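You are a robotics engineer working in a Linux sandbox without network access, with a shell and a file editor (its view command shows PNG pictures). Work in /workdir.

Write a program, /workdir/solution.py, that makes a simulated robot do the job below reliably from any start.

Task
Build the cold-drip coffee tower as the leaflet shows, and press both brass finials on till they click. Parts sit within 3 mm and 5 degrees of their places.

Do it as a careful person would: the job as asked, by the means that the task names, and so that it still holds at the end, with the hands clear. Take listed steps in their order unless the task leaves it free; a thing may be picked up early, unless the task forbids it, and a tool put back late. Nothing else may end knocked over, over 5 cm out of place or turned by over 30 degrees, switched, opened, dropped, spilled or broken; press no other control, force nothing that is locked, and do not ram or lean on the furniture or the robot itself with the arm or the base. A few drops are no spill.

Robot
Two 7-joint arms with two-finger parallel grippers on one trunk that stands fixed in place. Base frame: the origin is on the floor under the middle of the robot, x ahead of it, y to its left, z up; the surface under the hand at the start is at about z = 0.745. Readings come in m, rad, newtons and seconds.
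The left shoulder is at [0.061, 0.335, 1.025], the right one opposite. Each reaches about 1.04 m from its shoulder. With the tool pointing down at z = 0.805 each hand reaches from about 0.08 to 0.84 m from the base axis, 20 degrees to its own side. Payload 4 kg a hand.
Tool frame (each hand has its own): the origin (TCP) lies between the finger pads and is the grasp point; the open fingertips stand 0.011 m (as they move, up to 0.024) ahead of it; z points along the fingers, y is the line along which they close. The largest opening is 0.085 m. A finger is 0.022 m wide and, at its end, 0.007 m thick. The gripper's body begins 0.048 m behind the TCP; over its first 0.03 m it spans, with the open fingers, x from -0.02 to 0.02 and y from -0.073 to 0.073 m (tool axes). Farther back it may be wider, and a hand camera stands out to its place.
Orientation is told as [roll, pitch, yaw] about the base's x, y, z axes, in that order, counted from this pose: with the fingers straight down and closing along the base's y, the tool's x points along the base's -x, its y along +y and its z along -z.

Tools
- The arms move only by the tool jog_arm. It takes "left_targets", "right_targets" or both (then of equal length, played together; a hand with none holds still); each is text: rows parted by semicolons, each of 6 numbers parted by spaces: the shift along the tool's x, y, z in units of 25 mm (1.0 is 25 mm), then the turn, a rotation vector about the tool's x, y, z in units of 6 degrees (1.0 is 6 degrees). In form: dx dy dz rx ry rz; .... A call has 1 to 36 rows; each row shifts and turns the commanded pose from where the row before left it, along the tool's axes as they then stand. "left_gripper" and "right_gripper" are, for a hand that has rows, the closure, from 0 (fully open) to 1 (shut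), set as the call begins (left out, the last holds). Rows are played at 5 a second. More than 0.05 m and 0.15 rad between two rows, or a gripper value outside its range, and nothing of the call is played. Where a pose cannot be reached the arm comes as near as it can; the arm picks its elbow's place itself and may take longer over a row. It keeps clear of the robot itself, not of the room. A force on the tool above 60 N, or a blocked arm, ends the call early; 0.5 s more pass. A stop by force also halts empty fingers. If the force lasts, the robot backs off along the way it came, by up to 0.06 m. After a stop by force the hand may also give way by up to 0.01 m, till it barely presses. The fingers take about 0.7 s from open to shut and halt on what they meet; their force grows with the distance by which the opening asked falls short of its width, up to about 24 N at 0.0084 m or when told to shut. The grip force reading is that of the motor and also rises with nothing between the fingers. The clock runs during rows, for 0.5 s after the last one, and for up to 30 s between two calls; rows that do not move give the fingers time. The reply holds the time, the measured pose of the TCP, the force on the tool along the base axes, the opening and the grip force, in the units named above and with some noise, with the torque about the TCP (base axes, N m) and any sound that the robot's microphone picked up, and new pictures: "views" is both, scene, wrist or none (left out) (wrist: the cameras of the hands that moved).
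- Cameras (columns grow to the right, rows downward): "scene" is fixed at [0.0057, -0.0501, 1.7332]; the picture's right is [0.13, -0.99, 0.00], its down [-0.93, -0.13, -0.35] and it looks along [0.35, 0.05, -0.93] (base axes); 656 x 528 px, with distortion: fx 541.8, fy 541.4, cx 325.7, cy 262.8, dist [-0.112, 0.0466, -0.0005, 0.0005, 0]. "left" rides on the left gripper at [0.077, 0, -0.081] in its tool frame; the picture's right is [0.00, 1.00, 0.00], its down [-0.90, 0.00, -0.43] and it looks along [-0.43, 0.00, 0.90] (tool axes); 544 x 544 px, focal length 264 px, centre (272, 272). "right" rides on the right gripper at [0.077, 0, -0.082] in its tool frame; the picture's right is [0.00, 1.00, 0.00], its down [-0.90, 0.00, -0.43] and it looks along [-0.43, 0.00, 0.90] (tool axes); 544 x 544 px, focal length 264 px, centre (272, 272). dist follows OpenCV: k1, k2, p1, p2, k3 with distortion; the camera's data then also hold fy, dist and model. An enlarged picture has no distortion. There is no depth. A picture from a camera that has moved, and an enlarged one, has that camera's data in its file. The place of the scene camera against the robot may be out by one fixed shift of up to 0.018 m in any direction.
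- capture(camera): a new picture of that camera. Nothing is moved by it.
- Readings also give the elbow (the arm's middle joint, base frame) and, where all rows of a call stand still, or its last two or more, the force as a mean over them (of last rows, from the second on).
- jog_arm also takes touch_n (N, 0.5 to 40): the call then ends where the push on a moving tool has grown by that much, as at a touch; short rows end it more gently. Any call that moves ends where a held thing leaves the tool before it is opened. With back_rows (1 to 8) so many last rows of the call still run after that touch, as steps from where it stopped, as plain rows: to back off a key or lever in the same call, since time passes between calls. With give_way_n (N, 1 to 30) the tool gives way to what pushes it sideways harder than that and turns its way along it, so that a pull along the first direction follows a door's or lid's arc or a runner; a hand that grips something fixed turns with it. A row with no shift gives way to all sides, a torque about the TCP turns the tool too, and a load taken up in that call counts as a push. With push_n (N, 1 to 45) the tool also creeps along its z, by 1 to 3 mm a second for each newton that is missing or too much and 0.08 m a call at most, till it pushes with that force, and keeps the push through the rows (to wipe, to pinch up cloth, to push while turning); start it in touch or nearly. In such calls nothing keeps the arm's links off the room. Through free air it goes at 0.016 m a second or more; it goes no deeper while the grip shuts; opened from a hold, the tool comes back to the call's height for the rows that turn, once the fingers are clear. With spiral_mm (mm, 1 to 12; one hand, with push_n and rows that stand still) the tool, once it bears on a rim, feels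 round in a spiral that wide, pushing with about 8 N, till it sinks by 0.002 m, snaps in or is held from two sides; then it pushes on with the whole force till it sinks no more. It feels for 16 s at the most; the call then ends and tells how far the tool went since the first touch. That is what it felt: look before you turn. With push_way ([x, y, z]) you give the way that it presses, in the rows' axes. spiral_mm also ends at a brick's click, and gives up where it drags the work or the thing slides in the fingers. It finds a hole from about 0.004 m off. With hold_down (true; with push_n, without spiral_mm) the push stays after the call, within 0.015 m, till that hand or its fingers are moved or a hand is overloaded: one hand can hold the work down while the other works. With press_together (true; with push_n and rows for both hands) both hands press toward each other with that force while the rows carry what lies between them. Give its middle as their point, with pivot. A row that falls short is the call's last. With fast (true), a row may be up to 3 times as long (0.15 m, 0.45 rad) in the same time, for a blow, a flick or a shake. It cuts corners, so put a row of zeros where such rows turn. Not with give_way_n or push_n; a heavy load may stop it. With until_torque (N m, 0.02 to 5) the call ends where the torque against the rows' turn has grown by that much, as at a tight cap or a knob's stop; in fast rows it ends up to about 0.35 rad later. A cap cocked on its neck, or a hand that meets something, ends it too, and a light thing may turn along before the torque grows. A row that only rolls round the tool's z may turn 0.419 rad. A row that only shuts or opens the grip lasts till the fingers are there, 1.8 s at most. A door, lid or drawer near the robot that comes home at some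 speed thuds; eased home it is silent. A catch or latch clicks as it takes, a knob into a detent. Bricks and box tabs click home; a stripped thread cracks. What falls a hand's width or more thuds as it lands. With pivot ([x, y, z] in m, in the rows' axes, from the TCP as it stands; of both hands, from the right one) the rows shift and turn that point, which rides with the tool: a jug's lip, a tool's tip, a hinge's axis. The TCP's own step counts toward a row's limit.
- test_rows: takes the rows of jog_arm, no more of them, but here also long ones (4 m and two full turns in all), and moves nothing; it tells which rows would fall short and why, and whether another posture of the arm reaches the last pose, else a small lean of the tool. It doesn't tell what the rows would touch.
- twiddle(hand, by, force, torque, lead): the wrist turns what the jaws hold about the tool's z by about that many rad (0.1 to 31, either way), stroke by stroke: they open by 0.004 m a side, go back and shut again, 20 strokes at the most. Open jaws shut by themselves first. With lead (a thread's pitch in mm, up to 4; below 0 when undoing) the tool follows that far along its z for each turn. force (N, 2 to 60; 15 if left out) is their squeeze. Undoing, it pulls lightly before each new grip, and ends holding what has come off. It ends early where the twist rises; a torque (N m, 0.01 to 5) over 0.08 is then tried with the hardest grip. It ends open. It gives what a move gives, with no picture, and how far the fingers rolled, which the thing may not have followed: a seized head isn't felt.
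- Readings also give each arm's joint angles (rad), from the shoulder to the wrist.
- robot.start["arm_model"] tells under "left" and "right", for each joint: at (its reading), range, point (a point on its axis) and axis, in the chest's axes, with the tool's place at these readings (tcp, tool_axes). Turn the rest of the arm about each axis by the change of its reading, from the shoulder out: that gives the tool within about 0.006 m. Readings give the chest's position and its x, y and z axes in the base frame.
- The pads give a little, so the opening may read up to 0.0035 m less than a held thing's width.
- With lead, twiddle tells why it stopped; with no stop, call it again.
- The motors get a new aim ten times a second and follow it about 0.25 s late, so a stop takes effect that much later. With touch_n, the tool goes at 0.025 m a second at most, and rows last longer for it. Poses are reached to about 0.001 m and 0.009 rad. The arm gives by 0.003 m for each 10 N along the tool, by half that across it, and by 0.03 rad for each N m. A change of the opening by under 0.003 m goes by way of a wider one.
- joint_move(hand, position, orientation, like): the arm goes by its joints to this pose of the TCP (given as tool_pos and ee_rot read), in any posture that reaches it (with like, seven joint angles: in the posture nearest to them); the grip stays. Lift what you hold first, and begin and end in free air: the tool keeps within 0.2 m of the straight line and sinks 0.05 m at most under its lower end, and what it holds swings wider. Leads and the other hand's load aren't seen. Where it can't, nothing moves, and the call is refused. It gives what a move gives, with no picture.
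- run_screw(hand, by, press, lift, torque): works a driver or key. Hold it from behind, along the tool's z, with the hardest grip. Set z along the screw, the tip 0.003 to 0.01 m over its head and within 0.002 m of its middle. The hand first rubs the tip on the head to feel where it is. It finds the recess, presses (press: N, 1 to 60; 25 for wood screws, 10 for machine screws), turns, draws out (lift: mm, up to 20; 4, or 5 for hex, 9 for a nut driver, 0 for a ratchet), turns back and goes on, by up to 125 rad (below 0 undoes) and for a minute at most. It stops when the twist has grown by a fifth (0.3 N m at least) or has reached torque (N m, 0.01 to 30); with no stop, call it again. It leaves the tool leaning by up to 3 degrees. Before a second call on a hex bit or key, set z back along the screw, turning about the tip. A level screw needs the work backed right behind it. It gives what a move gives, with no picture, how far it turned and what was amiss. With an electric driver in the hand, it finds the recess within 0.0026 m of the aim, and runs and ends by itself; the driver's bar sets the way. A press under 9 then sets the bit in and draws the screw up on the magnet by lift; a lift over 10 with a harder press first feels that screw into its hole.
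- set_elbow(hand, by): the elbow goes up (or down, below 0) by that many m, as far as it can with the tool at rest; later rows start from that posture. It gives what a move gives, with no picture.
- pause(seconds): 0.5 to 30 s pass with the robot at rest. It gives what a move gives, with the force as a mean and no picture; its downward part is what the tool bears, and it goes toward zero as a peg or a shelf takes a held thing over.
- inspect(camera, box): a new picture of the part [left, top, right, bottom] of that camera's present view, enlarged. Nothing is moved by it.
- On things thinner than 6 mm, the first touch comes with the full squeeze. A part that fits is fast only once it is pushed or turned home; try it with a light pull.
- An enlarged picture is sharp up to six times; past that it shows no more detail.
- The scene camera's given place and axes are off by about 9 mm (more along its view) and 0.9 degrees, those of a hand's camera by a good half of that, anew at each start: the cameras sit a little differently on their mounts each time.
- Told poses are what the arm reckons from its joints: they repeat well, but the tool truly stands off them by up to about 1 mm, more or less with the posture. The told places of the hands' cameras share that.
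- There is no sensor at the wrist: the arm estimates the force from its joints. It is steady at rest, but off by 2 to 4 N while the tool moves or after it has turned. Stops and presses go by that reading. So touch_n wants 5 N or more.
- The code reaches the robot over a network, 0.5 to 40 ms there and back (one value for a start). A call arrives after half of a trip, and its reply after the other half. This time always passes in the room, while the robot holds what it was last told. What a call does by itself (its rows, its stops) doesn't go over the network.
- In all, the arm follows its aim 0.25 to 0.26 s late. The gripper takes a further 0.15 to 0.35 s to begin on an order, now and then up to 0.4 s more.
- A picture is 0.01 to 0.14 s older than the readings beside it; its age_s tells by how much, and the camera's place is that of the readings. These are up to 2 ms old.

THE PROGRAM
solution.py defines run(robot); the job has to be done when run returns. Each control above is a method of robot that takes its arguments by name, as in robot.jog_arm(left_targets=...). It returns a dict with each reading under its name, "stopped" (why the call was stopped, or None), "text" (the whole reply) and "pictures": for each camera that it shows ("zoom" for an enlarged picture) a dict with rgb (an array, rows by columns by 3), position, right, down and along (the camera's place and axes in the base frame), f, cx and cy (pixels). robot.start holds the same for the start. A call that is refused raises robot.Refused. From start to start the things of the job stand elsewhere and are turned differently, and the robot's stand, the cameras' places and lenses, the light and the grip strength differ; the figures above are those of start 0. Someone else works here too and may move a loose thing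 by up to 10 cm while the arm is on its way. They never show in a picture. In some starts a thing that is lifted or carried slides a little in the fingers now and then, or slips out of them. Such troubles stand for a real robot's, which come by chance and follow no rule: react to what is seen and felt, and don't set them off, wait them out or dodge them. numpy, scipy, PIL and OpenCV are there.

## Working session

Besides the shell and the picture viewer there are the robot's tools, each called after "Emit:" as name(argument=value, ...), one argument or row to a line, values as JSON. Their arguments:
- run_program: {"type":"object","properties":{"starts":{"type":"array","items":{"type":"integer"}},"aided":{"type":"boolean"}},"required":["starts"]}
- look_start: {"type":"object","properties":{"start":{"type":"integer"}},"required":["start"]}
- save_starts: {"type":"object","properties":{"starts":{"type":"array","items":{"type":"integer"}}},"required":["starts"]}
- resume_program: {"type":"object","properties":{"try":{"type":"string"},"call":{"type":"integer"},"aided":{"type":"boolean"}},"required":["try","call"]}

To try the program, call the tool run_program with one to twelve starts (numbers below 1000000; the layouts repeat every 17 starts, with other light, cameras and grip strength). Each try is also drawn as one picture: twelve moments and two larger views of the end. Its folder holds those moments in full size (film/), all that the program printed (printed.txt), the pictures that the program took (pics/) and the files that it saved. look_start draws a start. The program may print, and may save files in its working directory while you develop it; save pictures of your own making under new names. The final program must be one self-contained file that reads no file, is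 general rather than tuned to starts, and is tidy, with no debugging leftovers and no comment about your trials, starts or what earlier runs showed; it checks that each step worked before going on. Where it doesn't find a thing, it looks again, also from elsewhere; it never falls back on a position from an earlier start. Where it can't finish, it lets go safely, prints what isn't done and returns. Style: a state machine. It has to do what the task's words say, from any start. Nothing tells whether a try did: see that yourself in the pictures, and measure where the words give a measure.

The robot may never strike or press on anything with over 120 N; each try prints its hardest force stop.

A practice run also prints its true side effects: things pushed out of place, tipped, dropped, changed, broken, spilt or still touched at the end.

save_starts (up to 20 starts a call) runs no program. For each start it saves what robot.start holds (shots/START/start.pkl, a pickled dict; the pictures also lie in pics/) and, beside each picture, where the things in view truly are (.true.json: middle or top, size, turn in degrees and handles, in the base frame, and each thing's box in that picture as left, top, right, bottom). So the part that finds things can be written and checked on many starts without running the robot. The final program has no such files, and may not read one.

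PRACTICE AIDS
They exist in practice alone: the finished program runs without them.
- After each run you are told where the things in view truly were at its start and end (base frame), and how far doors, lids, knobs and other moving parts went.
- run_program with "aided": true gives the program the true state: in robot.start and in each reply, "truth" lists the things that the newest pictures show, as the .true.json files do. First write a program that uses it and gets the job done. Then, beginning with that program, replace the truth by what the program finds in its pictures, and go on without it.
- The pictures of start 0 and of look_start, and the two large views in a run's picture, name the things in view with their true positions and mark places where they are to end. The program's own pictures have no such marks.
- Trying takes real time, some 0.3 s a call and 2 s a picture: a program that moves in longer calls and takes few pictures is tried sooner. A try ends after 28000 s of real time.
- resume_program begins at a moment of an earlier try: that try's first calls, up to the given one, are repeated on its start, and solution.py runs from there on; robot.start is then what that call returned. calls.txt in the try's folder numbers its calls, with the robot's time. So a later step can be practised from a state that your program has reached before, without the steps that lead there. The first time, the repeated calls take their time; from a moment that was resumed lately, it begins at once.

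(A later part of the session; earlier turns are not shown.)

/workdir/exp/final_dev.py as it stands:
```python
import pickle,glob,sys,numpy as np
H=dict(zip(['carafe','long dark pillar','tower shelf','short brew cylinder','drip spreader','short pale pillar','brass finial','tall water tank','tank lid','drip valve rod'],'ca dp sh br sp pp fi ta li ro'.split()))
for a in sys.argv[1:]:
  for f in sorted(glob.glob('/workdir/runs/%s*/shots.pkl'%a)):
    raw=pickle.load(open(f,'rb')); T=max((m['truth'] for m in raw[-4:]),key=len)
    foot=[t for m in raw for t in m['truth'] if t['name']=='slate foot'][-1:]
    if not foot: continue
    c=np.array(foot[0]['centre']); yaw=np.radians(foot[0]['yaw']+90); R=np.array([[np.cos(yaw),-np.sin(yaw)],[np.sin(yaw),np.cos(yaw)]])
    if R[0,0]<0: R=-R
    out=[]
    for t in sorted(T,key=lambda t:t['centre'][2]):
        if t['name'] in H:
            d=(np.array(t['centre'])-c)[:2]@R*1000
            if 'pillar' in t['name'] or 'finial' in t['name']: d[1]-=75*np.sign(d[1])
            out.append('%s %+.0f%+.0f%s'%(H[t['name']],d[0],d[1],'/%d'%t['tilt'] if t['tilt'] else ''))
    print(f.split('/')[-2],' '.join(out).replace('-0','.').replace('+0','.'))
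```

```bash
cd /workdir && python3 exp/final_dev.py 029 && exp/brief.sh 029_start23 029_start34 029_start111 | cut -c1-230
```

```text
029_start111 ca .. dp .. dp .. sh .. br +1-1 sp .-1 pp .. pp .. sh +1+1 fi .. fi .. ta +1+1 ro +2+2 li +1+2
029_start115 ca +1. dp .. dp .. sh .. br +1+1 sp +1+1 pp .. pp .. sh .. fi .. fi .. ta .-1 ro +1+1 li ..
029_start19 ca +1+1 dp .. dp .. sh .. br .-1 sp .-1 pp .. pp .. sh +1. fi .. fi .. ta .-1 ro +1-1 li +1.
029_start23 ca +1. dp .. dp .. sh .. br .-1 sp .-1 pp .. pp .. sh +1. fi .. fi .. ta +1. ro +2. li +2+1
029_start34 ca .. dp .. dp .. sh .. br .. sp .. pp .+1 pp .. sh +1+1 fi .+1 fi .. ta .+1 ro .+1 li .+2
029_start39 ca +1. dp .+1 dp .. sh .. br .. sp .. pp .+1 pp .. sh .. fi .+1 fi .. ta .+1 ro .. li ..
029_start41 ca .+1 dp .. dp .. sh .. br -1. sp .. pp .. pp .-1 sh .. fi .-1 fi .. ta .-1 ro +1. li ..
029_start46 ca +1. dp .. dp .. sh +1. br +1. sp +1-1 pp .. pp .. sh +1. fi .. fi .. ta +1. ro .+1 li +1+1
029_start50 ca .. dp .. dp .. sh +1+1 br .. sp .+1 pp .+1 pp .. sh .+1 fi .+1 fi .. ta +1+2 ro .+1 li +1+1
029_start64 ca +1. dp .. dp .. sh .. br .. sp .+1 pp .. pp .. sh +1. fi .. fi .. ta +1. ro .+1 li +1+1
== 029_start23
 95 SURVEY call 76
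 95 search cpu 42 10 ['carafe', 'short brew cylinder', 'drip spreader', 'brass finial', 'brass finial', 'tall water tank', 'tank lid'] [('drip spreader', [0.351, 0.249, 0.774], 1), ('tank lid', [0.346, -0.459, 0.754], 2), ('brass 
 95 found [('carafe', [0.439, 0.307, 0.798], 0), ('short brew cylinder', [0.419, 0.165, 0.794], 1), ('drip spreader', [0.351, 0.249, 0.774], 1), ('brass finial', [0.465, -0.453, 0.757], 15), ('brass finial', [0.601, -0.453, 0.758]
 95 PLAN 0 carafe [0.439,0.307,0.796] left (52.5,F) c4.8 -89/52 0/52 #76
 189 PLAN 1 dark pillar [0.541,0.085,0.833] right (52.5,T) c2.7 119/52 -29/52 #114
 252 PLAN 2 dark pillar [0.541,0.147,0.832] right (45.0,T) c3.2 120/45 90/44 #152
 264 escape right
 298 gauge #35 slid [ 1.1 -4.1 -19.3] 2.6 deg drift [-0.3 -0.3 0.3] trim [-0.5 0.3] to go [ -1.2 6.8 -61.7] err [ 0.7 -2.4 1.3] tilt 2/6
 307 down [ 0.1 -0. 17.7] F [ 0.1 -0.7 0. ] open 23.2
 315 down [ 0.5 0.2 17.3] F [0.6 0.4 0. ] open 23.2
 323 down [ 0.3 -1.5 17.5] F [ 0.3 -0.3 0.4] open 23.2
 331 down [-0.1 1.6 17.4] F [-0.7 -0.6 0.6] open 23.2
 345 PLAN 3 shelf [0.335,0.05,0.774] right (15.0,T) c2.0 90/14 90/14 #203
 387 PLAN 4 brew cylinder [0.419,0.165,0.794] right (45.0,T) c2.6 75/44 90/44 #225
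 433 PLAN 5 spreader [0.351,0.251,0.77] left (7.5,T) c6.3 105/7 -104/7 #250
 471 STOP jog_arm stopped in row 6 (left hand): the held thing left the tool; the commanded pose is now the measured one
 471 move stopped stopped in row 6 (left hand): the held thing left the tool; the commanded pose is now the measured o [-0.4 -0.1 -0.5]
 471 >>> Setback: the drip spreader slipped out of the fingers
 471 RECOVER call 270
 482 REVIEW call 276
 502 misfit drip spreader [61, 62, 63, 64] inf [-0.3 -0.3 0.7] 3.2 err [ 145.1 -321.8 198.4] tilt 0/0
 534 SURVEY call 331
 534 search cpu 7 12 ['drip spreader'] [('drip spreader', [0.351, 0.247, 0.773], 1), ('drip spreader', [0.352, 0.247, 0.764], 178), ('drip spreader', [0.351, 0.247, 0.768], 148), ('drip spreader', [0.352, 0.24, 0.76], 153), ('drip
 534 found [('drip spreader', [0.351, 0.247, 0.773], 1)]
 534 PLAN 5 spreader [0.351,0.247,0.774] left (7.5,T) c6.2 -150/6 -104/7 #331
 578 STOP jog_arm stopped in row 6 (left hand): the held thing left the tool; the commanded pose is now the measured one
 578 move stopped stopped in row 6 (left hand): the held thing left the tool; the commanded pose is now the measured o [ 1.1 1.3 -0.3]
 578 >>> Setback: the drip spreader slipped out of the fingers
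 578 RECOVER call 351
 591 REVIEW call 358
 609 misfit drip spreader [76, 77, 78, 79] inf [-0.5 -1.1 1. ] 3.7 err [ 146.1 -321.8 198.4] tilt 0/0
 640 SURVEY call 410
 640 search cpu 6 12 ['drip spreader'] [('drip spreader', [0.35, 0.247, 0.774], 1), ('drip spreader', [0.352, 0.247, 0.767], 179), ('drip spreader', [0.35, 0.247, 0.771], 145), ('drip spreader', [0.351, 0.24, 0.761], 151), ('drip 
 640 found [('drip spreader', [0.35, 0.247, 0.774], 1)]
 640 PLAN 5 spreader [0.35,0.247,0.774] left (7.5,T) c6.2 -151/6 -104/7 #410
 701 PLAN 6 pale pillar [0.541,-0.295,0.82] right (45.0,T) c3.2 105/45 -14/45 #442
 762 gauge #97 slid [ -2.3 0.3 -10.9] 0.7 deg drift [ 0.5 -0.2 -0.6] trim [ 0.2 -0.2] to go [ 0.1 -0.9 -70.4] err [ 0.3 -0.8 3.4] tilt 0/1
 775 PLAN 7 pale pillar [0.541,-0.234,0.82] right (52.5,T) c2.4 105/52 75/52 #476
 826 PLAN 8 shelf [0.335,-0.2,0.774] right (7.5,T) c3.0 -90/7 90/7 #503
 866 gauge #109 slid [ 1.3 1.3 -6.6] 0.3 deg drift [-0.2 -0.6 0.2] trim [0. 0.] to go [ -1.1 -1.2 -84.6] err [1.4 1. 1.8] tilt 0/1
 883 PLAN 9 finial [0.6,-0.454,0.758] right (30.0,T) c4.5 -134/30 90/29 #539
 926 STOP jog_arm stopped in row 6 (right hand): the held thing left the tool; the commanded pose is now the measured one
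 926 >>> Setback: the right arm was stopped on its way: stopped in row 6 (right hand): the held thing left the tool; the commanded pose is now the measured one
 926 RECOVER call 558
 939 REVIEW call 565
 956 misfit brass finial [115, 116, 117, 118] inf [-2.8 -2.1 2.6] 0.3 err [ 33.1 449.2 277.9] tilt 0/0
 987 SURVEY call 617
 987 search cpu 7 12 ['brass finial'] [('brass finial', [0.498, -0.565, 0.756], 89), ('brass finial', [0.496, -0.564, 0.76], 11), ('brass finial', [0.496, -0.565, 0.758], 170)] [ 28. 19. 3. -37. -56. -58. -61. -70.]
 987 found [('brass finial', [0.498, -0.565, 0.756], 89)]
 987 PLAN 9 finial [0.464,-0.45,0.758] right (0.0,T) c5.6 -109/0 -89/0 #617
 1061 PLAN 10 finial [0.498,-0.565,0.756] right (60.0,T) c8.6 177/29 75/59 #646
 1102 swing piece [-1.4 0.3 -1.8 1.7 0.4 1.2 -0.4]
 1103 swing piece [-1.1 0.2 -1.4 1.7 0.3 1.2 -0.3]
 1105 swing piece [-0.9 0.1 -1.1 1.7 0.2 1.1 -0.2]
 1107 swing piece [-0.6 0. -0.7 1.7 0.2 1.1 -0.1]
 1108 swing piece [-0.3 -0.1 -0.3 1.7 0.1 1.1 -0.1]
 1130 PLAN 11 tank [0.424,-0.354,0.817] right (15.0,T) c5.0 -119/15 75/14 #684
 1171 STOP jog_arm stopped in row 6 (right hand): the held thing left the tool; the commanded pose is now the measured one
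 1171 >>> Setback: the right arm was stopped on its way: stopped in row 6 (right hand): the held thing left the tool; the commanded pose is now the measured one
 1171 RECOVER call 702
 1184 REVIEW call 709
 1203 misfit tall water tank [142, 143, 144, 145] inf [-0.1 0.2 13.2] 1.8 err [ 60.1 179.2 270.9] tilt 0/90
 1235 SURVEY call 761
 1235 search cpu 8 12 ['tall water tank'] [('tall water tank', [0.437, -0.255, 0.787], 90), ('tall water tank', [0.237, 0.146, 0.78], 94), ('tall water tank', [0.24, 0.06, 0.777], 94)] [ 16. -14. -16. -30. -44. -49. -171. -194.]
 1235 found [('tall water tank', [0.437, -0.255, 0.787], 90)]
 1235 PLAN 11 tank [0.437,-0.255,0.787] right (60.0,T) c4.3 -51/29 0/59 #761
 1319 PLAN 12 lid [0.346,-0.459,0.755] right (15.0,F) c7.3 104/15 75/14 #798
 1380 PLAN 13 valve rod [0.336,-0.365,0.816] right (45.0,F) c7.0 135/44 75/44 #834
 1447 REVIEW call 868
 1485 >>> The tower is built and both finials clicked.
 1485 END calls 895 shots 176 cpu 379
== 029_start34
 105 SURVEY call 80
 105 search cpu 43 10 ['carafe', 'short brew cylinder', 'drip spreader', 'brass finial', 'brass finial', 'tall water tank', 'tank lid'] [('tank lid', [0.438, -0.345, 0.766], 3), ('drip spreader', [0.372, 0.22, 0.774], 3), ('brass 
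 105 found [('carafe', [0.508, 0.274, 0.81], 0), ('short brew cylinder', [0.365, 0.334, 0.783], 0), ('drip spreader', [0.372, 0.22, 0.774], 3), ('brass finial', [0.569, -0.298, 0.758], 2), ('brass finial', [0.552, -0.258, 0.758], 
 105 PLAN 0 carafe [0.508,0.274,0.808] left (45.0,T) c4.2 -104/44 29/44 #80
 152 identify #22 -0.12 tilt 0
 152 >>> Setback: the carafe is no longer where it was
 152 RECOVER call 95
 160 REVIEW call 100
 184 misfit carafe [23, 24, 25, 26] inf [ 1.2 -0.3 0.7] 1.9 err [ 3.8 -300.4 21. ] tilt 0/0
 222 SURVEY call 159
 222 search cpu 8 12 ['carafe'] [('carafe', [0.443, 0.275, 0.81], 1), ('carafe', [0.443, 0.275, 0.807], 174)] [ 21. 0. -38. -45. -45. -54. -58. -89.]
 222 found [('carafe', [0.443, 0.275, 0.81], 1)]
 222 PLAN 0 carafe [0.443,0.275,0.808] left (0.0,T) c6.2 -21/0 -90/0 #159
 285 PLAN 1 dark pillar [0.491,0.135,0.833] right (45.0,T) c3.5 104/44 -30/45 #188
 341 PLAN 2 dark pillar [0.491,0.197,0.832] left (30.0,T) c3.9 44/29 -90/30 #220
 354 escape right
 403 PLAN 3 shelf [0.285,0.1,0.774] right (15.0,T) c2.0 89/15 89/14 #249
 435 STOP jog_arm stopped in row 6 (right hand): the held thing left the tool; the commanded pose is now the measured one
 435 heard: thud
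 435 >>> Setback: the right arm was stopped on its way: stopped in row 6 (right hand): the held thing left the tool; the commanded pose is now the measured one
 435 RECOVER call 270
 445 REVIEW call 276
 476 misfit tower shelf [56, 57, 58, 59] inf [-0.5 0.7 1.4] 2.6 err [ 158.8 -126.4 133.5] tilt 0/0
 517 SURVEY call 339
 517 PLAN 3 shelf [0.287,0.1,0.774] right (15.0,T) c2.0 89/15 89/14 #339
 542 STOP jog_arm stopped in row 6 (right hand): the held thing left the tool; the commanded pose is now the measured one
 542 >>> Setback: the right arm was stopped on its way: stopped in row 6 (right hand): the held thing left the tool; the commanded pose is now the measured one
 542 RECOVER call 354
 554 REVIEW call 361
 577 misfit tower shelf [71, 72, 73, 74] inf [-0.3 0.9 1.7] 1.8 err [ 151.8 -126.4 133.5] tilt 0/0
 619 SURVEY call 420
 619 weak tower shelf [78, 82, 76, 75, 77] 0.32 0.61 0.82
 619 search cpu 11 12 ['tower shelf'] [('tower shelf', [0.294, 0.1, 0.775], 1), ('tower shelf', [0.285, -0.151, 0.775], 1), ('tower shelf', [0.294, 0.083, 0.771], 4), ('tower shelf', [0.291, -0.13, 0.793], 3)] [ 27. 16. 2. -7. -22
 619 found [('tower shelf', [0.294, 0.1, 0.775], 1)]
 619 PLAN 3 shelf [0.294,0.1,0.775] right (15.0,T) c2.1 95/15 89/14 #420
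 674 PLAN 4 brew cylinder [0.366,0.334,0.782] left (15.0,T) c3.6 105/15 -90/15 #445
 714 gauge #92 slid [ -0.1 -2.2 -25.3] 0.9 deg drift [-0.6 0. 0.6] trim [-0.4 -0.1] to go [ 0.1 2.4 -64.4] err [ 0.6 -0.9 1.3] tilt 1/2
 730 PLAN 5 spreader [0.372,0.219,0.77] left (7.5,T) c6.1 89/7 -90/7 #479
 786 PLAN 6 pale pillar [0.491,-0.246,0.82] right (37.5,T) c3.4 74/37 89/37 #511
 850 PLAN 7 pale pillar [0.491,-0.185,0.82] right (52.5,T) c2.7 120/52 89/52 #539
 893 misfit short pale pillar [112] 0.77 [-0.1 -1.2 2.3] 0.5 err [ 0.7 -1.4 0.5] tilt 0/0
 893 PLAN 8 shelf [0.284,-0.15,0.774] left (15.0,T) c2.9 -90/15 -90/15 #562
 942 PLAN 9 finial [0.568,-0.299,0.757] right (30.0,T) c4.6 120/29 104/29 #591
 1008 PLAN 10 finial [0.551,-0.257,0.757] right (0.0,T) c5.3 0/0 89/0 #625
 1067 PLAN 11 tank [0.56,-0.096,0.804] right (60.0,T) c3.0 105/59 104/59 #656
 1110 down [-0.1 0.8 13.2] F [0.3 0.7 1.2] open 58.8
 1128 PLAN 12 lid [0.437,-0.345,0.766] right (7.5,T) c6.1 30/7 44/7 #687
 1177 PLAN 13 valve rod [0.284,-0.316,0.816] right (45.0,F) c6.7 150/44 89/44 #712
 1212 STOP jog_arm stopped in row 11 (right hand): the held thing left the tool; the commanded pose is now the measured one
 1212 move stopped stopped in row 11 (right hand): the held thing left the tool; the commanded pose is now the measured [ 0.6 -1.5 -0.7]
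 1212 >>> Setback: the drip valve rod slipped out of the fingers
 1212 RECOVER call 732
 1224 REVIEW call 738
 1240 misfit drip valve rod [148, 149, 150, 151] inf [-0.5 0.4 15.3] 3.1 err [160.8 288.6 274.5] tilt 0/0
 1281 SURVEY call 793
 1281 PLAN 13 valve rod [0.285,-0.316,0.816] right (45.0,F) c6.6 149/44 89/44 #793
 1356 misfit drip valve rod [165] inf [-0.7 0.6 -0.5] 0.4 err [ 0.8 -1.4 0.5] tilt 0/0
 1356 REVIEW call 829
 1387 >>> The tower is built and both finials clicked.
 1387 END calls 855 shots 170 cpu 335
== 029_start111
 98 SURVEY call 76
 98 search cpu 43 10 ['carafe', 'short brew cylinder', 'drip spreader', 'brass finial', 'brass finial', 'tall water tank', 'tank lid'] [('drip spreader', [0.333, 0.23, 0.774], 1), ('brass finial', [0.267, -0.262, 0.756], 87), ('br
 98 found [('carafe', [0.436, 0.078, 0.809], 0), ('short brew cylinder', [0.52, 0.292, 0.782], 0), ('drip spreader', [0.333, 0.23, 0.774], 1), ('brass finial', [0.267, -0.262, 0.756], 87), ('brass finial', [0.458, -0.217, 0.77], 3
 98 PLAN 0 carafe [0.437,0.078,0.808] right (45.0,T) c3.9 0/44 135/45 #76
 180 PLAN 1 dark pillar [0.541,0.086,0.832] right (52.5,T) c2.9 105/52 -29/52 #107
 224 PLAN 2 dark pillar [0.539,0.147,0.832] right (45.0,T) c3.5 45/44 90/45 #133
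 265 down [-0.6 0.1 13.2] F [-0.5 -1.9 0.2] open 23.9
 274 down [-0.2 -0.2 13.8] F [-0.3 0.7 0.8] open 23.9
 289 PLAN 3 shelf [0.334,0.049,0.774] right (15.0,T) c2.0 90/15 -89/14 #170
 326 down [ 0.2 0.6 28.4] F [ 0.8 -0.7 1. ] open 56.1
 334 down [ 0.3 1. 28.9] F [-1. -0.2 -0.4] open 56.1
 342 down [ 0.3 2. 24.9] F [ 0.1 -0.2 -0.6] open 56.1
 356 down [-0.2 -2.6 3. ] F [0.1 0.1 1.4] open 56.1
 360 PLAN 4 brew cylinder [0.52,0.293,0.782] left (37.5,T) c2.5 -74/37 -89/37 #212
 409 PLAN 5 spreader [0.331,0.229,0.77] left (7.5,T) c6.5 -149/7 -89/7 #240
 455 PLAN 6 pale pillar [0.542,-0.295,0.82] right (45.0,T) c3.1 105/44 -14/44 #265
 534 PLAN 7 pale pillar [0.541,-0.234,0.82] right (52.5,T) c2.4 105/52 90/52 #299
 584 PLAN 8 shelf [0.335,-0.201,0.774] right (7.5,T) c3.0 -89/7 90/7 #326
 611 STOP jog_arm stopped in row 6 (right hand): the held thing left the tool; the commanded pose is now the measured one
 611 move stopped stopped in row 6 (right hand): the held thing left the tool; the commanded pose is now the measured [ 0.4 -1.1 -1.2]
 611 >>> Setback: the tower shelf slipped out of the fingers
 611 RECOVER call 343
 621 REVIEW call 349
 646 misfit tower shelf [81, 82, 83, 84] inf [0. 0.9 0.8] 1.3 err [ 0.7 0.6 110.1] tilt 0/0
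 678 SURVEY call 407
 678 weak tower shelf [88, 84, 85, 86, 87] 0.09 0.04 0.79
 678 PLAN 8 shelf [0.334,-0.201,0.774] right (7.5,T) c3.1 -88/7 90/7 #407
 738 PLAN 9 finial [0.458,-0.217,0.769] right (30.0,F) c5.9 90/29 90/30 #441
 797 PLAN 10 finial [0.266,-0.262,0.756] left (75.0,T) c15.1 1/14 0/74 #467
 825 PLAN 10 finial [0.267,-0.262,0.755] right (97.5,F) c15.4 -178/7 90/97 #484
 886 misfit brass finial [112] inf [0. 0. 0.] 0.0 err [ 0.8 0.6 -0.4] tilt 0/0
 886 REVIEW call 520
 913 PLAN 11 tank [0.68,-0.439,0.775] right (82.5,T) c7.5 157/7 60/82 #545
 1002 PLAN 12 lid [0.47,-0.413,0.766] right (15.0,T) c5.5 59/15 75/15 #587
 1052 PLAN 13 valve rod [0.335,-0.366,0.816] right (45.0,F) c7.0 135/44 75/45 #613
 1126 misfit drip valve rod [134] inf [ 0.6 1. -0.1] 0.3 err [-1.3 -1.4 0.1] tilt 0/0
 1126 REVIEW call 650
 1160 >>> The tower is built and both finials clicked.
 1160 END calls 676 shots 139 cpu 287
```

Emit:
run_program(
  starts=[120,121,122,123,124,125,126,127,128,129,130,131],
  aided=true,
)

```text
start 120: the program ran to its end; ended at 1166 s after 651 calls; force stops 0; side effects: none; picture: runs/030_start120/film.png
truly, at the start (base frame, m): carafe middle [0.553, 0.333, 0.807], turned -131.0 degrees; long dark pillar middle [0.54, 0.245, 0.832], turned -90.0 degrees; short pale pillar middle [0.54, -0.135, 0.82], turned -90.0 degrees; tower shelf middle [0.335, 0.15, 0.774], turned -90.0 degrees; long dark pillar middle [0.54, 0.185, 0.832], turned -90.0 degrees; short pale pillar middle [0.54, -0.195, 0.82], turned -90.0 degrees; tower shelf middle [0.335, -0.1, 0.774], turned -90.0 degrees; short brew cylinder middle [0.38, 0.445, 0.77], turned 5.0 degrees; drip spreader middle [0.486, 0.194, 0.77], turned -7.0 degrees;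 tall water tank middle [0.404, -0.365, 0.804], turned -114.0 degrees; tank lid middle [0.579, -0.355, 0.754], turned 124.0 degrees; drip valve rod middle [0.335, -0.265, 0.816], turned -90.0 degrees; brass finial middle [0.421, -0.143, 0.769], turned 142.0 degrees; brass finial middle [0.3, -0.288, 0.769], turned 173.0 degrees; slate foot middle [0.495, 0.025, 0.775], turned -90.0 degrees; beige parts board middle [0.435, 0.025, 0.8], turned -90.0 degrees
truly, at the end (base frame, m): carafe middle [0.494, 0.025, 0.827], turned 2.0 degrees; long dark pillar middle [0.495, -0.049, 0.852], turned 30.0 degrees; short pale pillar middle [0.495, -0.049, 0.975], turned -105.0 degrees; tower shelf middle [0.496, 0.025, 1.017], turned -90.0 degrees; long dark pillar middle [0.495, 0.1, 0.852], turned 150.0 degrees; short pale pillar middle [0.495, 0.1, 0.975], turned -120.0 degrees; tower shelf middle [0.496, 0.025, 0.907], turned -90.0 degrees; short brew cylinder middle [0.495, 0.025, 0.925], turned -169.0 degrees; drip spreader middle [0.495, 0.026, 0.968], turned -172.0 degrees; tall water tank middle [0.496, 0.025, 1.057], turned 65.0 degrees; tank lid middle [0.497, 0.025, 1.119], turned -131.0 degrees; drip valve rod middle [0.496, 0.025, 1.09], turned 60.0 degrees; brass finial middle [0.495, 0.1, 1.035], turned 82.0 degrees; brass finial middle [0.495, -0.049, 1.035], turned 98.0 degrees
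475 The short brew cylinder is not in its place.
1166 The tower is built and both finials clicked.

start 121: the program ran to its end; ended at 1246 s after 755 calls; force stops 0; side effects: none; picture: runs/030_start121/film.png
truly, at the start (base frame, m): carafe middle [0.442, 0.279, 0.807], turned -66.0 degrees; long dark pillar middle [0.49, 0.195, 0.832], turned -90.0 degrees; short pale pillar middle [0.49, -0.185, 0.82], turned -90.0 degrees; tower shelf middle [0.285, 0.1, 0.774], turned -90.0 degrees; long dark pillar middle [0.49, 0.135, 0.832], turned -90.0 degrees; short pale pillar middle [0.49, -0.245, 0.82], turned -90.0 degrees; tower shelf middle [0.285, -0.15, 0.774], turned -90.0 degrees; short brew cylinder middle [0.318, 0.274, 0.794], turned 160.0 degrees; drip spreader middle [0.411, 0.169, 0.77], turned -63.0 degrees; tall water tank middle [0.416, -0.276, 0.816], turned -151.0 degrees; tank lid middle [0.589, -0.309, 0.754], turned -91.0 degrees; drip valve rod middle [0.285, -0.315, 0.816], turned -90.0 degrees; brass finial middle [0.213, -0.142, 0.756], turned -92.0 degrees; brass finial middle [0.358, -0.187, 0.769], turned -152.0 degrees; slate foot middle [0.445, -0.025, 0.775], turned -90.0 degrees; beige parts board middle [0.385, -0.025, 0.8], turned -90.0 degrees
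truly, at the end (base frame, m): carafe middle [0.446, -0.025, 0.827], turned 69.0 degrees; long dark pillar middle [0.445, -0.1, 0.852], turned 135.0 degrees; short pale pillar middle [0.445, -0.1, 0.975], turned -119.0 degrees; tower shelf middle [0.445, -0.024, 0.907], turned -90.0 degrees; long dark pillar middle [0.445, 0.05, 0.852], turned 123.0 degrees; short pale pillar middle [0.445, 0.05, 0.975], turned 120.0 degrees; tower shelf middle [0.445, -0.024, 1.017], turned -90.0 degrees; short brew cylinder middle [0.446, -0.025, 0.925], turned -40.0 degrees; drip spreader middle [0.446, -0.026, 0.968], turned 178.0 degrees; tall water tank middle [0.445, -0.024, 1.057], turned 110.0 degrees; tank lid middle [0.445, -0.023, 1.119], turned -2.0 degrees; drip valve rod middle [0.446, -0.023, 1.09], turned -150.0 degrees; brass finial middle [0.445, -0.1, 1.035], turned 93.0 degrees; brass finial middle [0.445, 0.05, 1.035], turned 118.0 degrees; drip tower leaflet middle [0.706, 0.178, 0.878], turned -104.0 degrees
392 Setback: the left arm was stopped on its way: stopped in row 6 (left hand): the held thing left the tool; the commanded pose is now the measured one
951 Setback: the tall water tank is no longer where it was
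1246 The tower is built and both finials clicked.

start 122: the program ran to its end; ended at 953 s after 533 calls; force stops 0; side effects: none; picture: runs/030_start122/film.png
truly, at the start (base frame, m): carafe middle [0.466, 0.408, 0.775], turned 7.0 degrees; long dark pillar middle [0.49, 0.195, 0.832], turned -90.0 degrees; short pale pillar middle [0.49, -0.185, 0.82], turned -90.0 degrees; tower shelf middle [0.285, 0.1, 0.774], turned -90.0 degrees; long dark pillar middle [0.49, 0.135, 0.832], turned -90.0 degrees; short pale pillar middle [0.49, -0.245, 0.82], turned -90.0 degrees; tower shelf middle [0.285, -0.15, 0.774], turned -90.0 degrees; short brew cylinder middle [0.286, 0.243, 0.794], turned 110.0 degrees; drip spreader middle [0.416, 0.197, 0.77], turned 76.0 degrees; tall water tank middle [0.573, -0.153, 0.804], turned 124.0 degrees; tank lid middle [0.282, -0.415, 0.754], turned 142.0 degrees; drip valve rod middle [0.285, -0.315, 0.816], turned -90.0 degrees; brass finial middle [0.39, -0.395, 0.757], turned 9.0 degrees; brass finial middle [0.343, -0.235, 0.769], turned 12.0 degrees; slate foot middle [0.445, -0.025, 0.775], turned -90.0 degrees; drip tower leaflet middle [0.71, 0.132, 0.878], turned -93.0 degrees
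truly, at the end (base frame, m): carafe middle [0.444, -0.025, 0.827], turned -37.0 degrees; long dark pillar middle [0.445, -0.1, 0.852], turned 135.0 degrees; short pale pillar middle [0.445, -0.1, 0.975], turned -75.0 degrees; tower shelf middle [0.445, -0.025, 0.907], turned -90.0 degrees; long dark pillar middle [0.445, 0.05, 0.852], turned 136.0 degrees; short pale pillar middle [0.445, 0.051, 0.975], turned -75.0 degrees; tower shelf middle [0.445, -0.025, 1.017], turned -90.0 degrees; short brew cylinder middle [0.445, -0.025, 0.925], turned 110.0 degrees; drip spreader middle [0.446, -0.025, 0.968], turned -60.0 degrees; tall water tank middle [0.445, -0.026, 1.057], turned 122.0 degrees; tank lid middle [0.445, -0.025, 1.119], turned 99.0 degrees; drip valve rod middle [0.445, -0.025, 1.09], turned -150.0 degrees; brass finial middle [0.445, 0.051, 1.035], turned -81.0 degrees; brass finial middle [0.445, -0.1, 1.035], turned -33.0 degrees
953 The tower is built and both finials clicked.

start 123: the program ran to its end; ended at 1253 s after 724 calls; force stops 0; side effects: none; picture: runs/030_start123/film.png
truly, at the start (base frame, m): carafe middle [0.714, 0.335, 0.807], turned -117.0 degrees; long dark pillar middle [0.74, 0.245, 0.832], turned -90.0 degrees; short pale pillar middle [0.74, -0.135, 0.82], turned -90.0 degrees; tower shelf middle [0.535, 0.15, 0.774], turned -90.0 degrees; long dark pillar middle [0.74, 0.185, 0.832], turned -90.0 degrees; short pale pillar middle [0.74, -0.195, 0.82], turned -90.0 degrees; tower shelf middle [0.535, -0.1, 0.774], turned -90.0 degrees; short brew cylinder middle [0.621, 0.263, 0.794], turned -158.0 degrees; drip spreader middle [0.688, 0.42, 0.758], turned 76.0 degrees; tall water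 tank middle [0.809, -0.148, 0.804], turned 104.0 degrees; tank lid middle [0.6, -0.275, 0.766], turned 18.0 degrees; drip valve rod middle [0.535, -0.265, 0.816], turned -90.0 degrees; brass finial middle [0.493, -0.339, 0.757], turned 31.0 degrees; brass finial middle [0.713, -0.237, 0.769], turned 28.0 degrees; beige parts board middle [0.635, 0.025, 0.8], turned -90.0 degrees; slate foot middle [0.695, 0.025, 0.775], turned -90.0 degrees
truly, at the end (base frame, m): carafe middle [0.695, 0.025, 0.827], turned -29.0 degrees; long dark pillar middle [0.695, -0.05, 0.852], turned 0.0 degrees; short pale pillar middle [0.696, -0.05, 0.975], turned -60.0 degrees; tower shelf middle [0.696, 0.025, 1.017], turned -90.0 degrees; long dark pillar middle [0.695, 0.1, 0.852], turned 160.0 degrees; short pale pillar middle [0.695, 0.1, 0.975], turned -71.0 degrees; tower shelf middle [0.695, 0.025, 0.907], turned -90.0 degrees; short brew cylinder middle [0.696, 0.025, 0.925], turned 47.0 degrees; drip spreader middle [0.695, 0.024, 0.968], turned 149.0 degrees; tall water tank middle [0.696, 0.026, 1.057], turned 34.0 degrees; tank lid middle [0.696, 0.025, 1.119], turned -89.0 degrees; drip valve rod middle [0.695, 0.025, 1.09], turned 33.0 degrees; brass finial middle [0.696, -0.05, 1.035], turned 1.0 degrees; brass finial middle [0.695, 0.1, 1.035], turned 88.0 degrees
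326 Setback: the short brew cylinder slipped out of the fingers
491 Setback: the left arm was stopped on its way: stopped in row 6 (left hand): the held thing left the tool; the commanded pose is now the measured one
1078 Setback: the drip valve rod slipped out of the fingers
1253 The tower is built and both finials clicked.

start 124: the program ran to its end; ended at 1152 s after 653 calls; force stops 0; side effects: none; picture: runs/030_start124/film.png
truly, at the start (base frame, m): carafe middle [0.376, 0.311, 0.795], turned -39.0 degrees; long dark pillar middle [0.49, 0.145, 0.832], turned -90.0 degrees; short pale pillar middle [0.49, -0.235, 0.82], turned -90.0 degrees; tower shelf middle [0.285, 0.05, 0.774], turned -90.0 degrees; long dark pillar middle [0.49, 0.085, 0.832], turned -90.0 degrees; short pale pillar middle [0.49, -0.295, 0.82], turned -90.0 degrees; tower shelf middle [0.285, -0.2, 0.774], turned -90.0 degrees; short brew cylinder middle [0.31, 0.212, 0.794], turned -68.0 degrees; drip spreader middle [0.408, 0.145, 0.77], turned -9.0 degrees; tall water tank middle [0.56, -0.14, 0.804], turned 161.0 degrees; tank lid middle [0.31, -0.447, 0.761], turned -85.0 degrees; drip valve rod middle [0.285, -0.365, 0.816], turned -90.0 degrees; brass finial middle [0.378, -0.439, 0.757], turned 133.0 degrees; brass finial middle [0.48, -0.446, 0.757], turned -121.0 degrees; drip tower leaflet middle [0.673, 0.206, 0.878], turned -84.0 degrees; slate foot middle [0.445, -0.075, 0.775], turned -90.0 degrees
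truly, at the end (base frame, m): carafe middle [0.445, -0.074, 0.827], turned -130.0 degrees; long dark pillar middle [0.445, -0.15, 0.852], turned -105.0 degrees; short pale pillar middle [0.445, -0.149, 0.975], turned -120.0 degrees; tower shelf middle [0.445, -0.074, 0.907], turned -90.0 degrees; long dark pillar middle [0.445, 0.0, 0.852], turned 105.0 degrees; short pale pillar middle [0.445, 0.0, 0.975], turned -179.0 degrees; tower shelf middle [0.445, -0.074, 1.017], turned -90.0 degrees; short brew cylinder middle [0.445, -0.075, 0.925], turned -68.0 degrees; drip spreader middle [0.444, -0.075, 0.968], turned 95.0 degrees; tall water tank middle [0.446, -0.073, 1.057], turned 146.0 degrees; tank lid middle [0.445, -0.073, 1.119], turned -177.0 degrees; drip valve rod middle [0.445, -0.074, 1.09], turned -180.0 degrees; brass finial middle [0.445, -0.149, 1.035], turned -4.0 degrees; brass finial middle [0.445, 0.0, 1.035], turned -121.0 degrees; drip tower leaflet middle [0.673, 0.206, 0.878], turned -84.0 degrees
153 Setback: the carafe is no longer where it was
1152 The tower is built and both finials clicked.

start 125: the program ran to its end; ended at 1221 s after 708 calls; force stops 0; side effects: none; picture: runs/030_start125/film.png
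truly, at the start (base frame, m): carafe middle [0.439, 0.306, 0.795], turned -56.0 degrees; long dark pillar middle [0.54, 0.145, 0.832], turned -90.0 degrees; short pale pillar middle [0.54, -0.235, 0.82], turned -90.0 degrees; tower shelf middle [0.335, 0.05, 0.774], turned -90.0 degrees; long dark pillar middle [0.54, 0.085, 0.832], turned -90.0 degrees; short pale pillar middle [0.54, -0.295, 0.82], turned -90.0 degrees; tower shelf middle [0.335, -0.2, 0.774], turned -90.0 degrees; short brew cylinder middle [0.418, 0.164, 0.794], turned -153.0 degrees; drip spreader middle [0.351, 0.249, 0.77], turned -69.0 degrees; tall water tank middle [0.423, -0.354, 0.816], turned -70.0 degrees; tank lid middle [0.346, -0.458, 0.754], turned 6.0 degrees; drip valve rod middle [0.335, -0.365, 0.816], turned -90.0 degrees; brass finial middle [0.463, -0.449, 0.757], turned 177.0 degrees; brass finial middle [0.599, -0.452, 0.757], turned 150.0 degrees; slate foot middle [0.495, -0.075, 0.775], turned -90.0 degrees; beige parts board middle [0.435, -0.075, 0.8], turned -90.0 degrees
truly, at the end (base frame, m): carafe middle [0.496, -0.075, 0.827], turned 45.0 degrees; long dark pillar middle [0.495, -0.15, 0.852], turned -122.0 degrees; short pale pillar middle [0.495, -0.15, 0.975], turned -104.0 degrees; tower shelf middle [0.496, -0.075, 0.907], turned -90.0 degrees; long dark pillar middle [0.495, 0.0, 0.852], turned 118.0 degrees; short pale pillar middle [0.495, 0.0, 0.975], turned 151.0 degrees; tower shelf middle [0.495, -0.075, 1.017], turned 90.0 degrees; short brew cylinder middle [0.495, -0.075, 0.925], turned 140.0 degrees; drip spreader middle [0.496, -0.075, 0.968], turned 100.0 degrees; tall water tank middle [0.496, -0.075, 1.057], turned 124.0 degrees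; tank lid middle [0.497, -0.075, 1.119], turned -26.0 degrees; drip valve rod middle [0.496, -0.075, 1.09], turned -150.0 degrees; brass finial middle [0.495, -0.15, 1.035], turned 40.0 degrees; brass finial middle [0.495, 0.0, 1.035], turned 15.0 degrees
380 Setback: the left arm was stopped on its way: stopped in row 8 (left hand): the held thing left the tool; the commanded pose is now the measured one
862 Setback: the brass finial is no longer where it was
1221 The tower is built and both finials clicked.

start 126: the program ran to its end; ended at 959 s after 537 calls; force stops 0; side effects: none; picture: runs/030_start126/film.png
truly, at the start (base frame, m): carafe middle [0.472, 0.263, 0.807], turned 38.0 degrees; long dark pillar middle [0.49, 0.145, 0.832], turned -90.0 degrees; short pale pillar middle [0.49, -0.235, 0.82], turned -90.0 degrees; tower shelf middle [0.285, 0.05, 0.774], turned -90.0 degrees; long dark pillar middle [0.49, 0.085, 0.832], turned -90.0 degrees; short pale pillar middle [0.49, -0.295, 0.82], turned -90.0 degrees; tower shelf middle [0.285, -0.2, 0.774], turned -90.0 degrees; short brew cylinder middle [0.316, 0.269, 0.794], turned 59.0 degrees; drip spreader middle [0.409, 0.14, 0.77], turned -112.0 degrees; tall water tank middle [0.575, -0.367, 0.804], turned 146.0 degrees; tank lid middle [0.401, -0.457, 0.754], turned -19.0 degrees; drip valve rod middle [0.285, -0.365, 0.816], turned -90.0 degrees; brass finial middle [0.369, -0.339, 0.769], turned 46.0 degrees; brass finial middle [0.3, -0.469, 0.757], turned 154.0 degrees; slate foot middle [0.445, -0.075, 0.775], turned -90.0 degrees; drip tower leaflet middle [0.694, 0.179, 0.878], turned -102.0 degrees
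truly, at the end (base frame, m): carafe middle [0.446, -0.075, 0.827], turned 143.0 degrees; long dark pillar middle [0.445, -0.15, 0.852], turned -105.0 degrees; short pale pillar middle [0.445, -0.15, 0.975], turned -75.0 degrees; tower shelf middle [0.445, -0.075, 0.907], turned -90.0 degrees; long dark pillar middle [0.445, 0.0, 0.852], turned 120.0 degrees; short pale pillar middle [0.445, 0.0, 0.975], turned -90.0 degrees; tower shelf middle [0.445, -0.075, 1.017], turned -90.0 degrees; short brew cylinder middle [0.445, -0.075, 0.925], turned 89.0 degrees; drip spreader middle [0.445, -0.075, 0.968], turned -21.0 degrees; tall water tank middle [0.445, -0.074, 1.057], turned -154.0 degrees; tank lid middle [0.445, -0.073, 1.119], turned -48.0 degrees; drip valve rod middle [0.445, -0.073, 1.09], turned -135.0 degrees; brass finial middle [0.445, 0.0, 1.035], turned -118.0 degrees; brass finial middle [0.445, -0.15, 1.035], turned 93.0 degrees; drip tower leaflet middle [0.694, 0.179, 0.878], turned -102.0 degrees
959 The tower is built and both finials clicked.

start 127: the program ran to its end; ended at 972 s after 530 calls; force stops 0; side effects: none; picture: runs/030_start127/film.png
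truly, at the start (base frame, m): carafe middle [0.547, 0.311, 0.795], turned 40.0 degrees; long dark pillar middle [0.54, 0.145, 0.832], turned -90.0 degrees; short pale pillar middle [0.54, -0.235, 0.82], turned -90.0 degrees; tower shelf middle [0.335, 0.05, 0.774], turned -90.0 degrees; long dark pillar middle [0.54, 0.085, 0.832], turned -90.0 degrees; short pale pillar middle [0.54, -0.295, 0.82], turned -90.0 degrees; tower shelf middle [0.335, -0.2, 0.774], turned -90.0 degrees; short brew cylinder middle [0.403, 0.32, 0.77], turned -158.0 degrees; drip spreader middle [0.454, 0.148, 0.77], turned 143.0 degrees; tall water tank middle [0.573, -0.466, 0.804], turned -76.0 degrees; tank lid middle [0.639, -0.148, 0.754], turned -170.0 degrees; drip valve rod middle [0.335, -0.365, 0.816], turned -90.0 degrees; brass finial middle [0.447, -0.414, 0.769], turned -114.0 degrees; brass finial middle [0.613, -0.219, 0.757], turned -123.0 degrees; beige parts board middle [0.435, -0.075, 0.8], turned -90.0 degrees; slate foot middle [0.495, -0.075, 0.775], turned -90.0 degrees
truly, at the end (base frame, m): carafe middle [0.495, -0.075, 0.827], turned 129.0 degrees; long dark pillar middle [0.495, -0.15, 0.852], turned -105.0 degrees; short pale pillar middle [0.495, -0.15, 0.975], turned -105.0 degrees; tower shelf middle [0.496, -0.075, 0.907], turned -90.0 degrees; long dark pillar middle [0.495, 0.0, 0.852], turned 136.0 degrees; short pale pillar middle [0.495, 0.0, 0.975], turned 180.0 degrees; tower shelf middle [0.495, -0.075, 1.017], turned 90.0 degrees; short brew cylinder middle [0.496, -0.075, 0.925], turned -26.0 degrees; drip spreader middle [0.495, -0.074, 0.968], turned 129.0 degrees; tall water tank middle [0.495, -0.075, 1.057], turned 134.0 degrees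; tank lid middle [0.495, -0.074, 1.119], turned 160.0 degrees; drip valve rod middle [0.495, -0.074, 1.09], turned -149.0 degrees; brass finial middle [0.495, -0.15, 1.035], turned -69.0 degrees; brass finial middle [0.495, 0.0, 1.035], turned -168.0 degrees
972 The tower is built and both finials clicked.

start 128: the program ran to its end; ended at 1001 s after 577 calls; force stops 0; side effects: none; picture: runs/030_start128/film.png
truly, at the start (base frame, m): carafe middle [0.437, 0.078, 0.807], turned 8.0 degrees; long dark pillar middle [0.54, 0.145, 0.832], turned -90.0 degrees; short pale pillar middle [0.54, -0.235, 0.82], turned -90.0 degrees; tower shelf middle [0.335, 0.05, 0.774], turned -90.0 degrees; long dark pillar middle [0.54, 0.085, 0.832], turned -90.0 degrees; short pale pillar middle [0.54, -0.295, 0.82], turned -90.0 degrees; tower shelf middle [0.335, -0.2, 0.774], turned -90.0 degrees; short brew cylinder middle [0.522, 0.291, 0.782], turned -108.0 degrees; drip spreader middle [0.335, 0.231, 0.77], turned 77.0 degrees; tall water tank middle [0.677, -0.439, 0.774], turned 67.0 degrees; tank lid middle [0.468, -0.411, 0.766], turned 77.0 degrees; drip valve rod middle [0.335, -0.365, 0.816], turned -90.0 degrees; brass finial middle [0.266, -0.26, 0.756], turned 92.0 degrees; brass finial middle [0.457, -0.216, 0.769], turned 73.0 degrees; beige parts board middle [0.435, -0.075, 0.8], turned -90.0 degrees; slate foot middle [0.495, -0.075, 0.775], turned -90.0 degrees
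truly, at the end (base frame, m): carafe middle [0.496, -0.074, 0.827], turned 142.0 degrees; long dark pillar middle [0.495, -0.15, 0.852], turned -41.0 degrees; short pale pillar middle [0.495, -0.15, 0.975], turned -119.0 degrees; tower shelf middle [0.495, -0.075, 0.907], turned 90.0 degrees; long dark pillar middle [0.495, 0.0, 0.852], turned 135.0 degrees; short pale pillar middle [0.495, -0.001, 0.975], turned 179.0 degrees; tower shelf middle [0.495, -0.075, 1.017], turned 90.0 degrees; short brew cylinder middle [0.496, -0.075, 0.925], turned -124.0 degrees; drip spreader middle [0.495, -0.076, 0.968], turned 122.0 degrees; tall water tank middle [0.495, -0.075, 1.057], turned 2.0 degrees; tank lid middle [0.494, -0.075, 1.119], turned 90.0 degrees; drip valve rod middle [0.494, -0.075, 1.09], turned -150.0 degrees; brass finial middle [0.495, -0.15, 1.035], turned -9.0 degrees; brass finial middle [0.495, -0.001, 1.035], turned 73.0 degrees
1002 The tower is built and both finials clicked.

start 129: the program ran to its end; ended at 993 s after 541 calls; force stops 0; side effects: none; picture: runs/030_start129/film.png
truly, at the start (base frame, m): carafe middle [0.53, 0.465, 0.775], turned -176.0 degrees; long dark pillar middle [0.54, 0.245, 0.832], turned -90.0 degrees; short pale pillar middle [0.54, -0.135, 0.82], turned -90.0 degrees; tower shelf middle [0.335, 0.15, 0.774], turned -90.0 degrees; long dark pillar middle [0.54, 0.185, 0.832], turned -90.0 degrees; short pale pillar middle [0.54, -0.195, 0.82], turned -90.0 degrees; tower shelf middle [0.335, -0.1, 0.774], turned -90.0 degrees; short brew cylinder middle [0.454, 0.357, 0.794], turned 17.0 degrees; drip spreader middle [0.41, 0.214, 0.77], turned 162.0 degrees; tall water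 tank middle [0.301, -0.429, 0.775], turned -175.0 degrees; tank lid middle [0.631, -0.229, 0.754], turned 148.0 degrees; drip valve rod middle [0.335, -0.265, 0.816], turned -90.0 degrees; brass finial middle [0.618, -0.009, 0.757], turned 78.0 degrees; brass finial middle [0.392, 0.017, 0.769], turned 131.0 degrees; slate foot middle [0.495, 0.025, 0.775], turned -90.0 degrees; beige parts board middle [0.435, 0.025, 0.8], turned -90.0 degrees
truly, at the end (base frame, m): carafe middle [0.495, 0.025, 0.827], turned 138.0 degrees; long dark pillar middle [0.495, -0.049, 0.852], turned 15.0 degrees; short pale pillar middle [0.496, -0.049, 0.975], turned -104.0 degrees; tower shelf middle [0.496, 0.025, 1.017], turned -90.0 degrees; long dark pillar middle [0.495, 0.1, 0.852], turned 150.0 degrees; short pale pillar middle [0.495, 0.1, 0.975], turned -121.0 degrees; tower shelf middle [0.496, 0.026, 0.907], turned -90.0 degrees; short brew cylinder middle [0.495, 0.025, 0.925], turned -148.0 degrees; drip spreader middle [0.495, 0.024, 0.968], turned 42.0 degrees; tall water tank middle [0.495, 0.025, 1.057], turned -44.0 degrees; tank lid middle [0.495, 0.026, 1.119], turned 72.0 degrees; drip valve rod middle [0.495, 0.027, 1.09], turned 61.0 degrees; brass finial middle [0.496, -0.049, 1.035], turned 48.0 degrees; brass finial middle [0.495, 0.1, 1.035], turned -153.0 degrees; drip tower leaflet middle [0.737, 0.272, 0.878], turned -82.0 degrees
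993 The tower is built and both finials clicked.

start 130: the program ran to its end; ended at 1026 s after 568 calls; force stops 0; side effects: none; picture: runs/030_start130/film.png
truly, at the start (base frame, m): carafe middle [0.417, 0.208, 0.807], turned 167.0 degrees; long dark pillar middle [0.59, 0.145, 0.832], turned -90.0 degrees; short pale pillar middle [0.59, -0.235, 0.82], turned -90.0 degrees; tower shelf middle [0.385, 0.05, 0.774], turned -90.0 degrees; long dark pillar middle [0.59, 0.085, 0.832], turned -90.0 degrees; short pale pillar middle [0.59, -0.295, 0.82], turned -90.0 degrees; tower shelf middle [0.385, -0.2, 0.774], turned -90.0 degrees; short brew cylinder middle [0.553, 0.311, 0.782], turned 156.0 degrees; drip spreader middle [0.683, -0.11, 0.758], turned -165.0 degrees; tall water tank middle [0.396, -0.459, 0.804], turned -53.0 degrees; tank lid middle [0.494, -0.46, 0.754], turned 177.0 degrees; drip valve rod middle [0.385, -0.365, 0.816], turned -90.0 degrees; brass finial middle [0.453, -0.183, 0.769], turned -24.0 degrees; brass finial middle [0.652, -0.291, 0.756], turned -94.0 degrees; slate foot middle [0.545, -0.075, 0.775], turned -90.0 degrees; drip tower leaflet middle [0.778, 0.186, 0.878], turned -85.0 degrees
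truly, at the end (base frame, m): carafe middle [0.545, -0.074, 0.827], turned 47.0 degrees; long dark pillar middle [0.545, -0.15, 0.852], turned -104.0 degrees; short pale pillar middle [0.545, -0.15, 0.975], turned -105.0 degrees; tower shelf middle [0.545, -0.075, 0.907], turned 90.0 degrees; long dark pillar middle [0.545, 0.0, 0.852], turned 165.0 degrees; short pale pillar middle [0.545, 0.0, 0.975], turned -165.0 degrees; tower shelf middle [0.545, -0.076, 1.017], turned 90.0 degrees; short brew cylinder middle [0.546, -0.074, 0.925], turned 157.0 degrees; drip spreader middle [0.546, -0.073, 0.968], turned 135.0 degrees; tall water tank middle [0.545, -0.076, 1.057], turned 127.0 degrees; tank lid middle [0.546, -0.075, 1.119], turned -33.0 degrees; drip valve rod middle [0.546, -0.075, 1.09], turned 46.0 degrees; brass finial middle [0.545, 0.0, 1.035], turned -55.0 degrees; brass finial middle [0.545, -0.15, 1.035], turned -25.0 degrees
1026 The tower is built and both finials clicked.

start 131: the program ran to its end; ended at 1040 s after 609 calls; force stops 0; side effects: none; picture: runs/030_start131/film.png
truly, at the start (base frame, m): carafe middle [0.424, 0.46, 0.795], turned 70.0 degrees; long dark pillar middle [0.54, 0.295, 0.832], turned -90.0 degrees; short pale pillar middle [0.54, -0.085, 0.82], turned -90.0 degrees; tower shelf middle [0.335, 0.2, 0.774], turned -90.0 degrees; long dark pillar middle [0.54, 0.235, 0.832], turned -90.0 degrees; short pale pillar middle [0.54, -0.145, 0.82], turned -90.0 degrees; tower shelf middle [0.335, -0.05, 0.774], turned -90.0 degrees; short brew cylinder middle [0.338, 0.391, 0.794], turned 13.0 degrees; drip spreader middle [0.561, 0.356, 0.77], turned -73.0 degrees; tall water tank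 middle [0.627, -0.076, 0.804], turned 87.0 degrees; tank lid middle [0.447, -0.244, 0.766], turned -55.0 degrees; drip valve rod middle [0.335, -0.215, 0.816], turned -90.0 degrees; brass finial middle [0.585, -0.303, 0.757], turned 11.0 degrees; brass finial middle [0.409, -0.323, 0.757], turned 17.0 degrees; slate foot middle [0.495, 0.075, 0.775], turned -90.0 degrees; drip tower leaflet middle [0.758, 0.338, 0.878], turned -99.0 degrees
truly, at the end (base frame, m): carafe middle [0.496, 0.075, 0.827], turned 175.0 degrees; long dark pillar middle [0.495, 0.0, 0.852], turned 45.0 degrees; short pale pillar middle [0.495, 0.0, 0.975], turned -90.0 degrees; tower shelf middle [0.496, 0.075, 1.017], turned 90.0 degrees; long dark pillar middle [0.495, 0.15, 0.852], turned 150.0 degrees; short pale pillar middle [0.496, 0.15, 0.975], turned -120.0 degrees; tower shelf middle [0.495, 0.075, 0.907], turned 90.0 degrees; short brew cylinder middle [0.494, 0.074, 0.925], turned 43.0 degrees; drip spreader middle [0.495, 0.074, 0.968], turned 2.0 degrees; tall water tank middle [0.497, 0.075, 1.057], turned -18.0 degrees; tank lid middle [0.496, 0.075, 1.119], turned -101.0 degrees; drip valve rod middle [0.496, 0.075, 1.09], turned 60.0 degrees; brass finial middle [0.496, 0.15, 1.035], turned -155.0 degrees; brass finial middle [0.495, 0.0, 1.035], turned 135.0 degrees; drip tower leaflet middle [0.758, 0.338, 0.878], turned -99.0 degrees
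648 Setback: the brass finial is no longer where it was
1040 The tower is built and both finials clicked.
```

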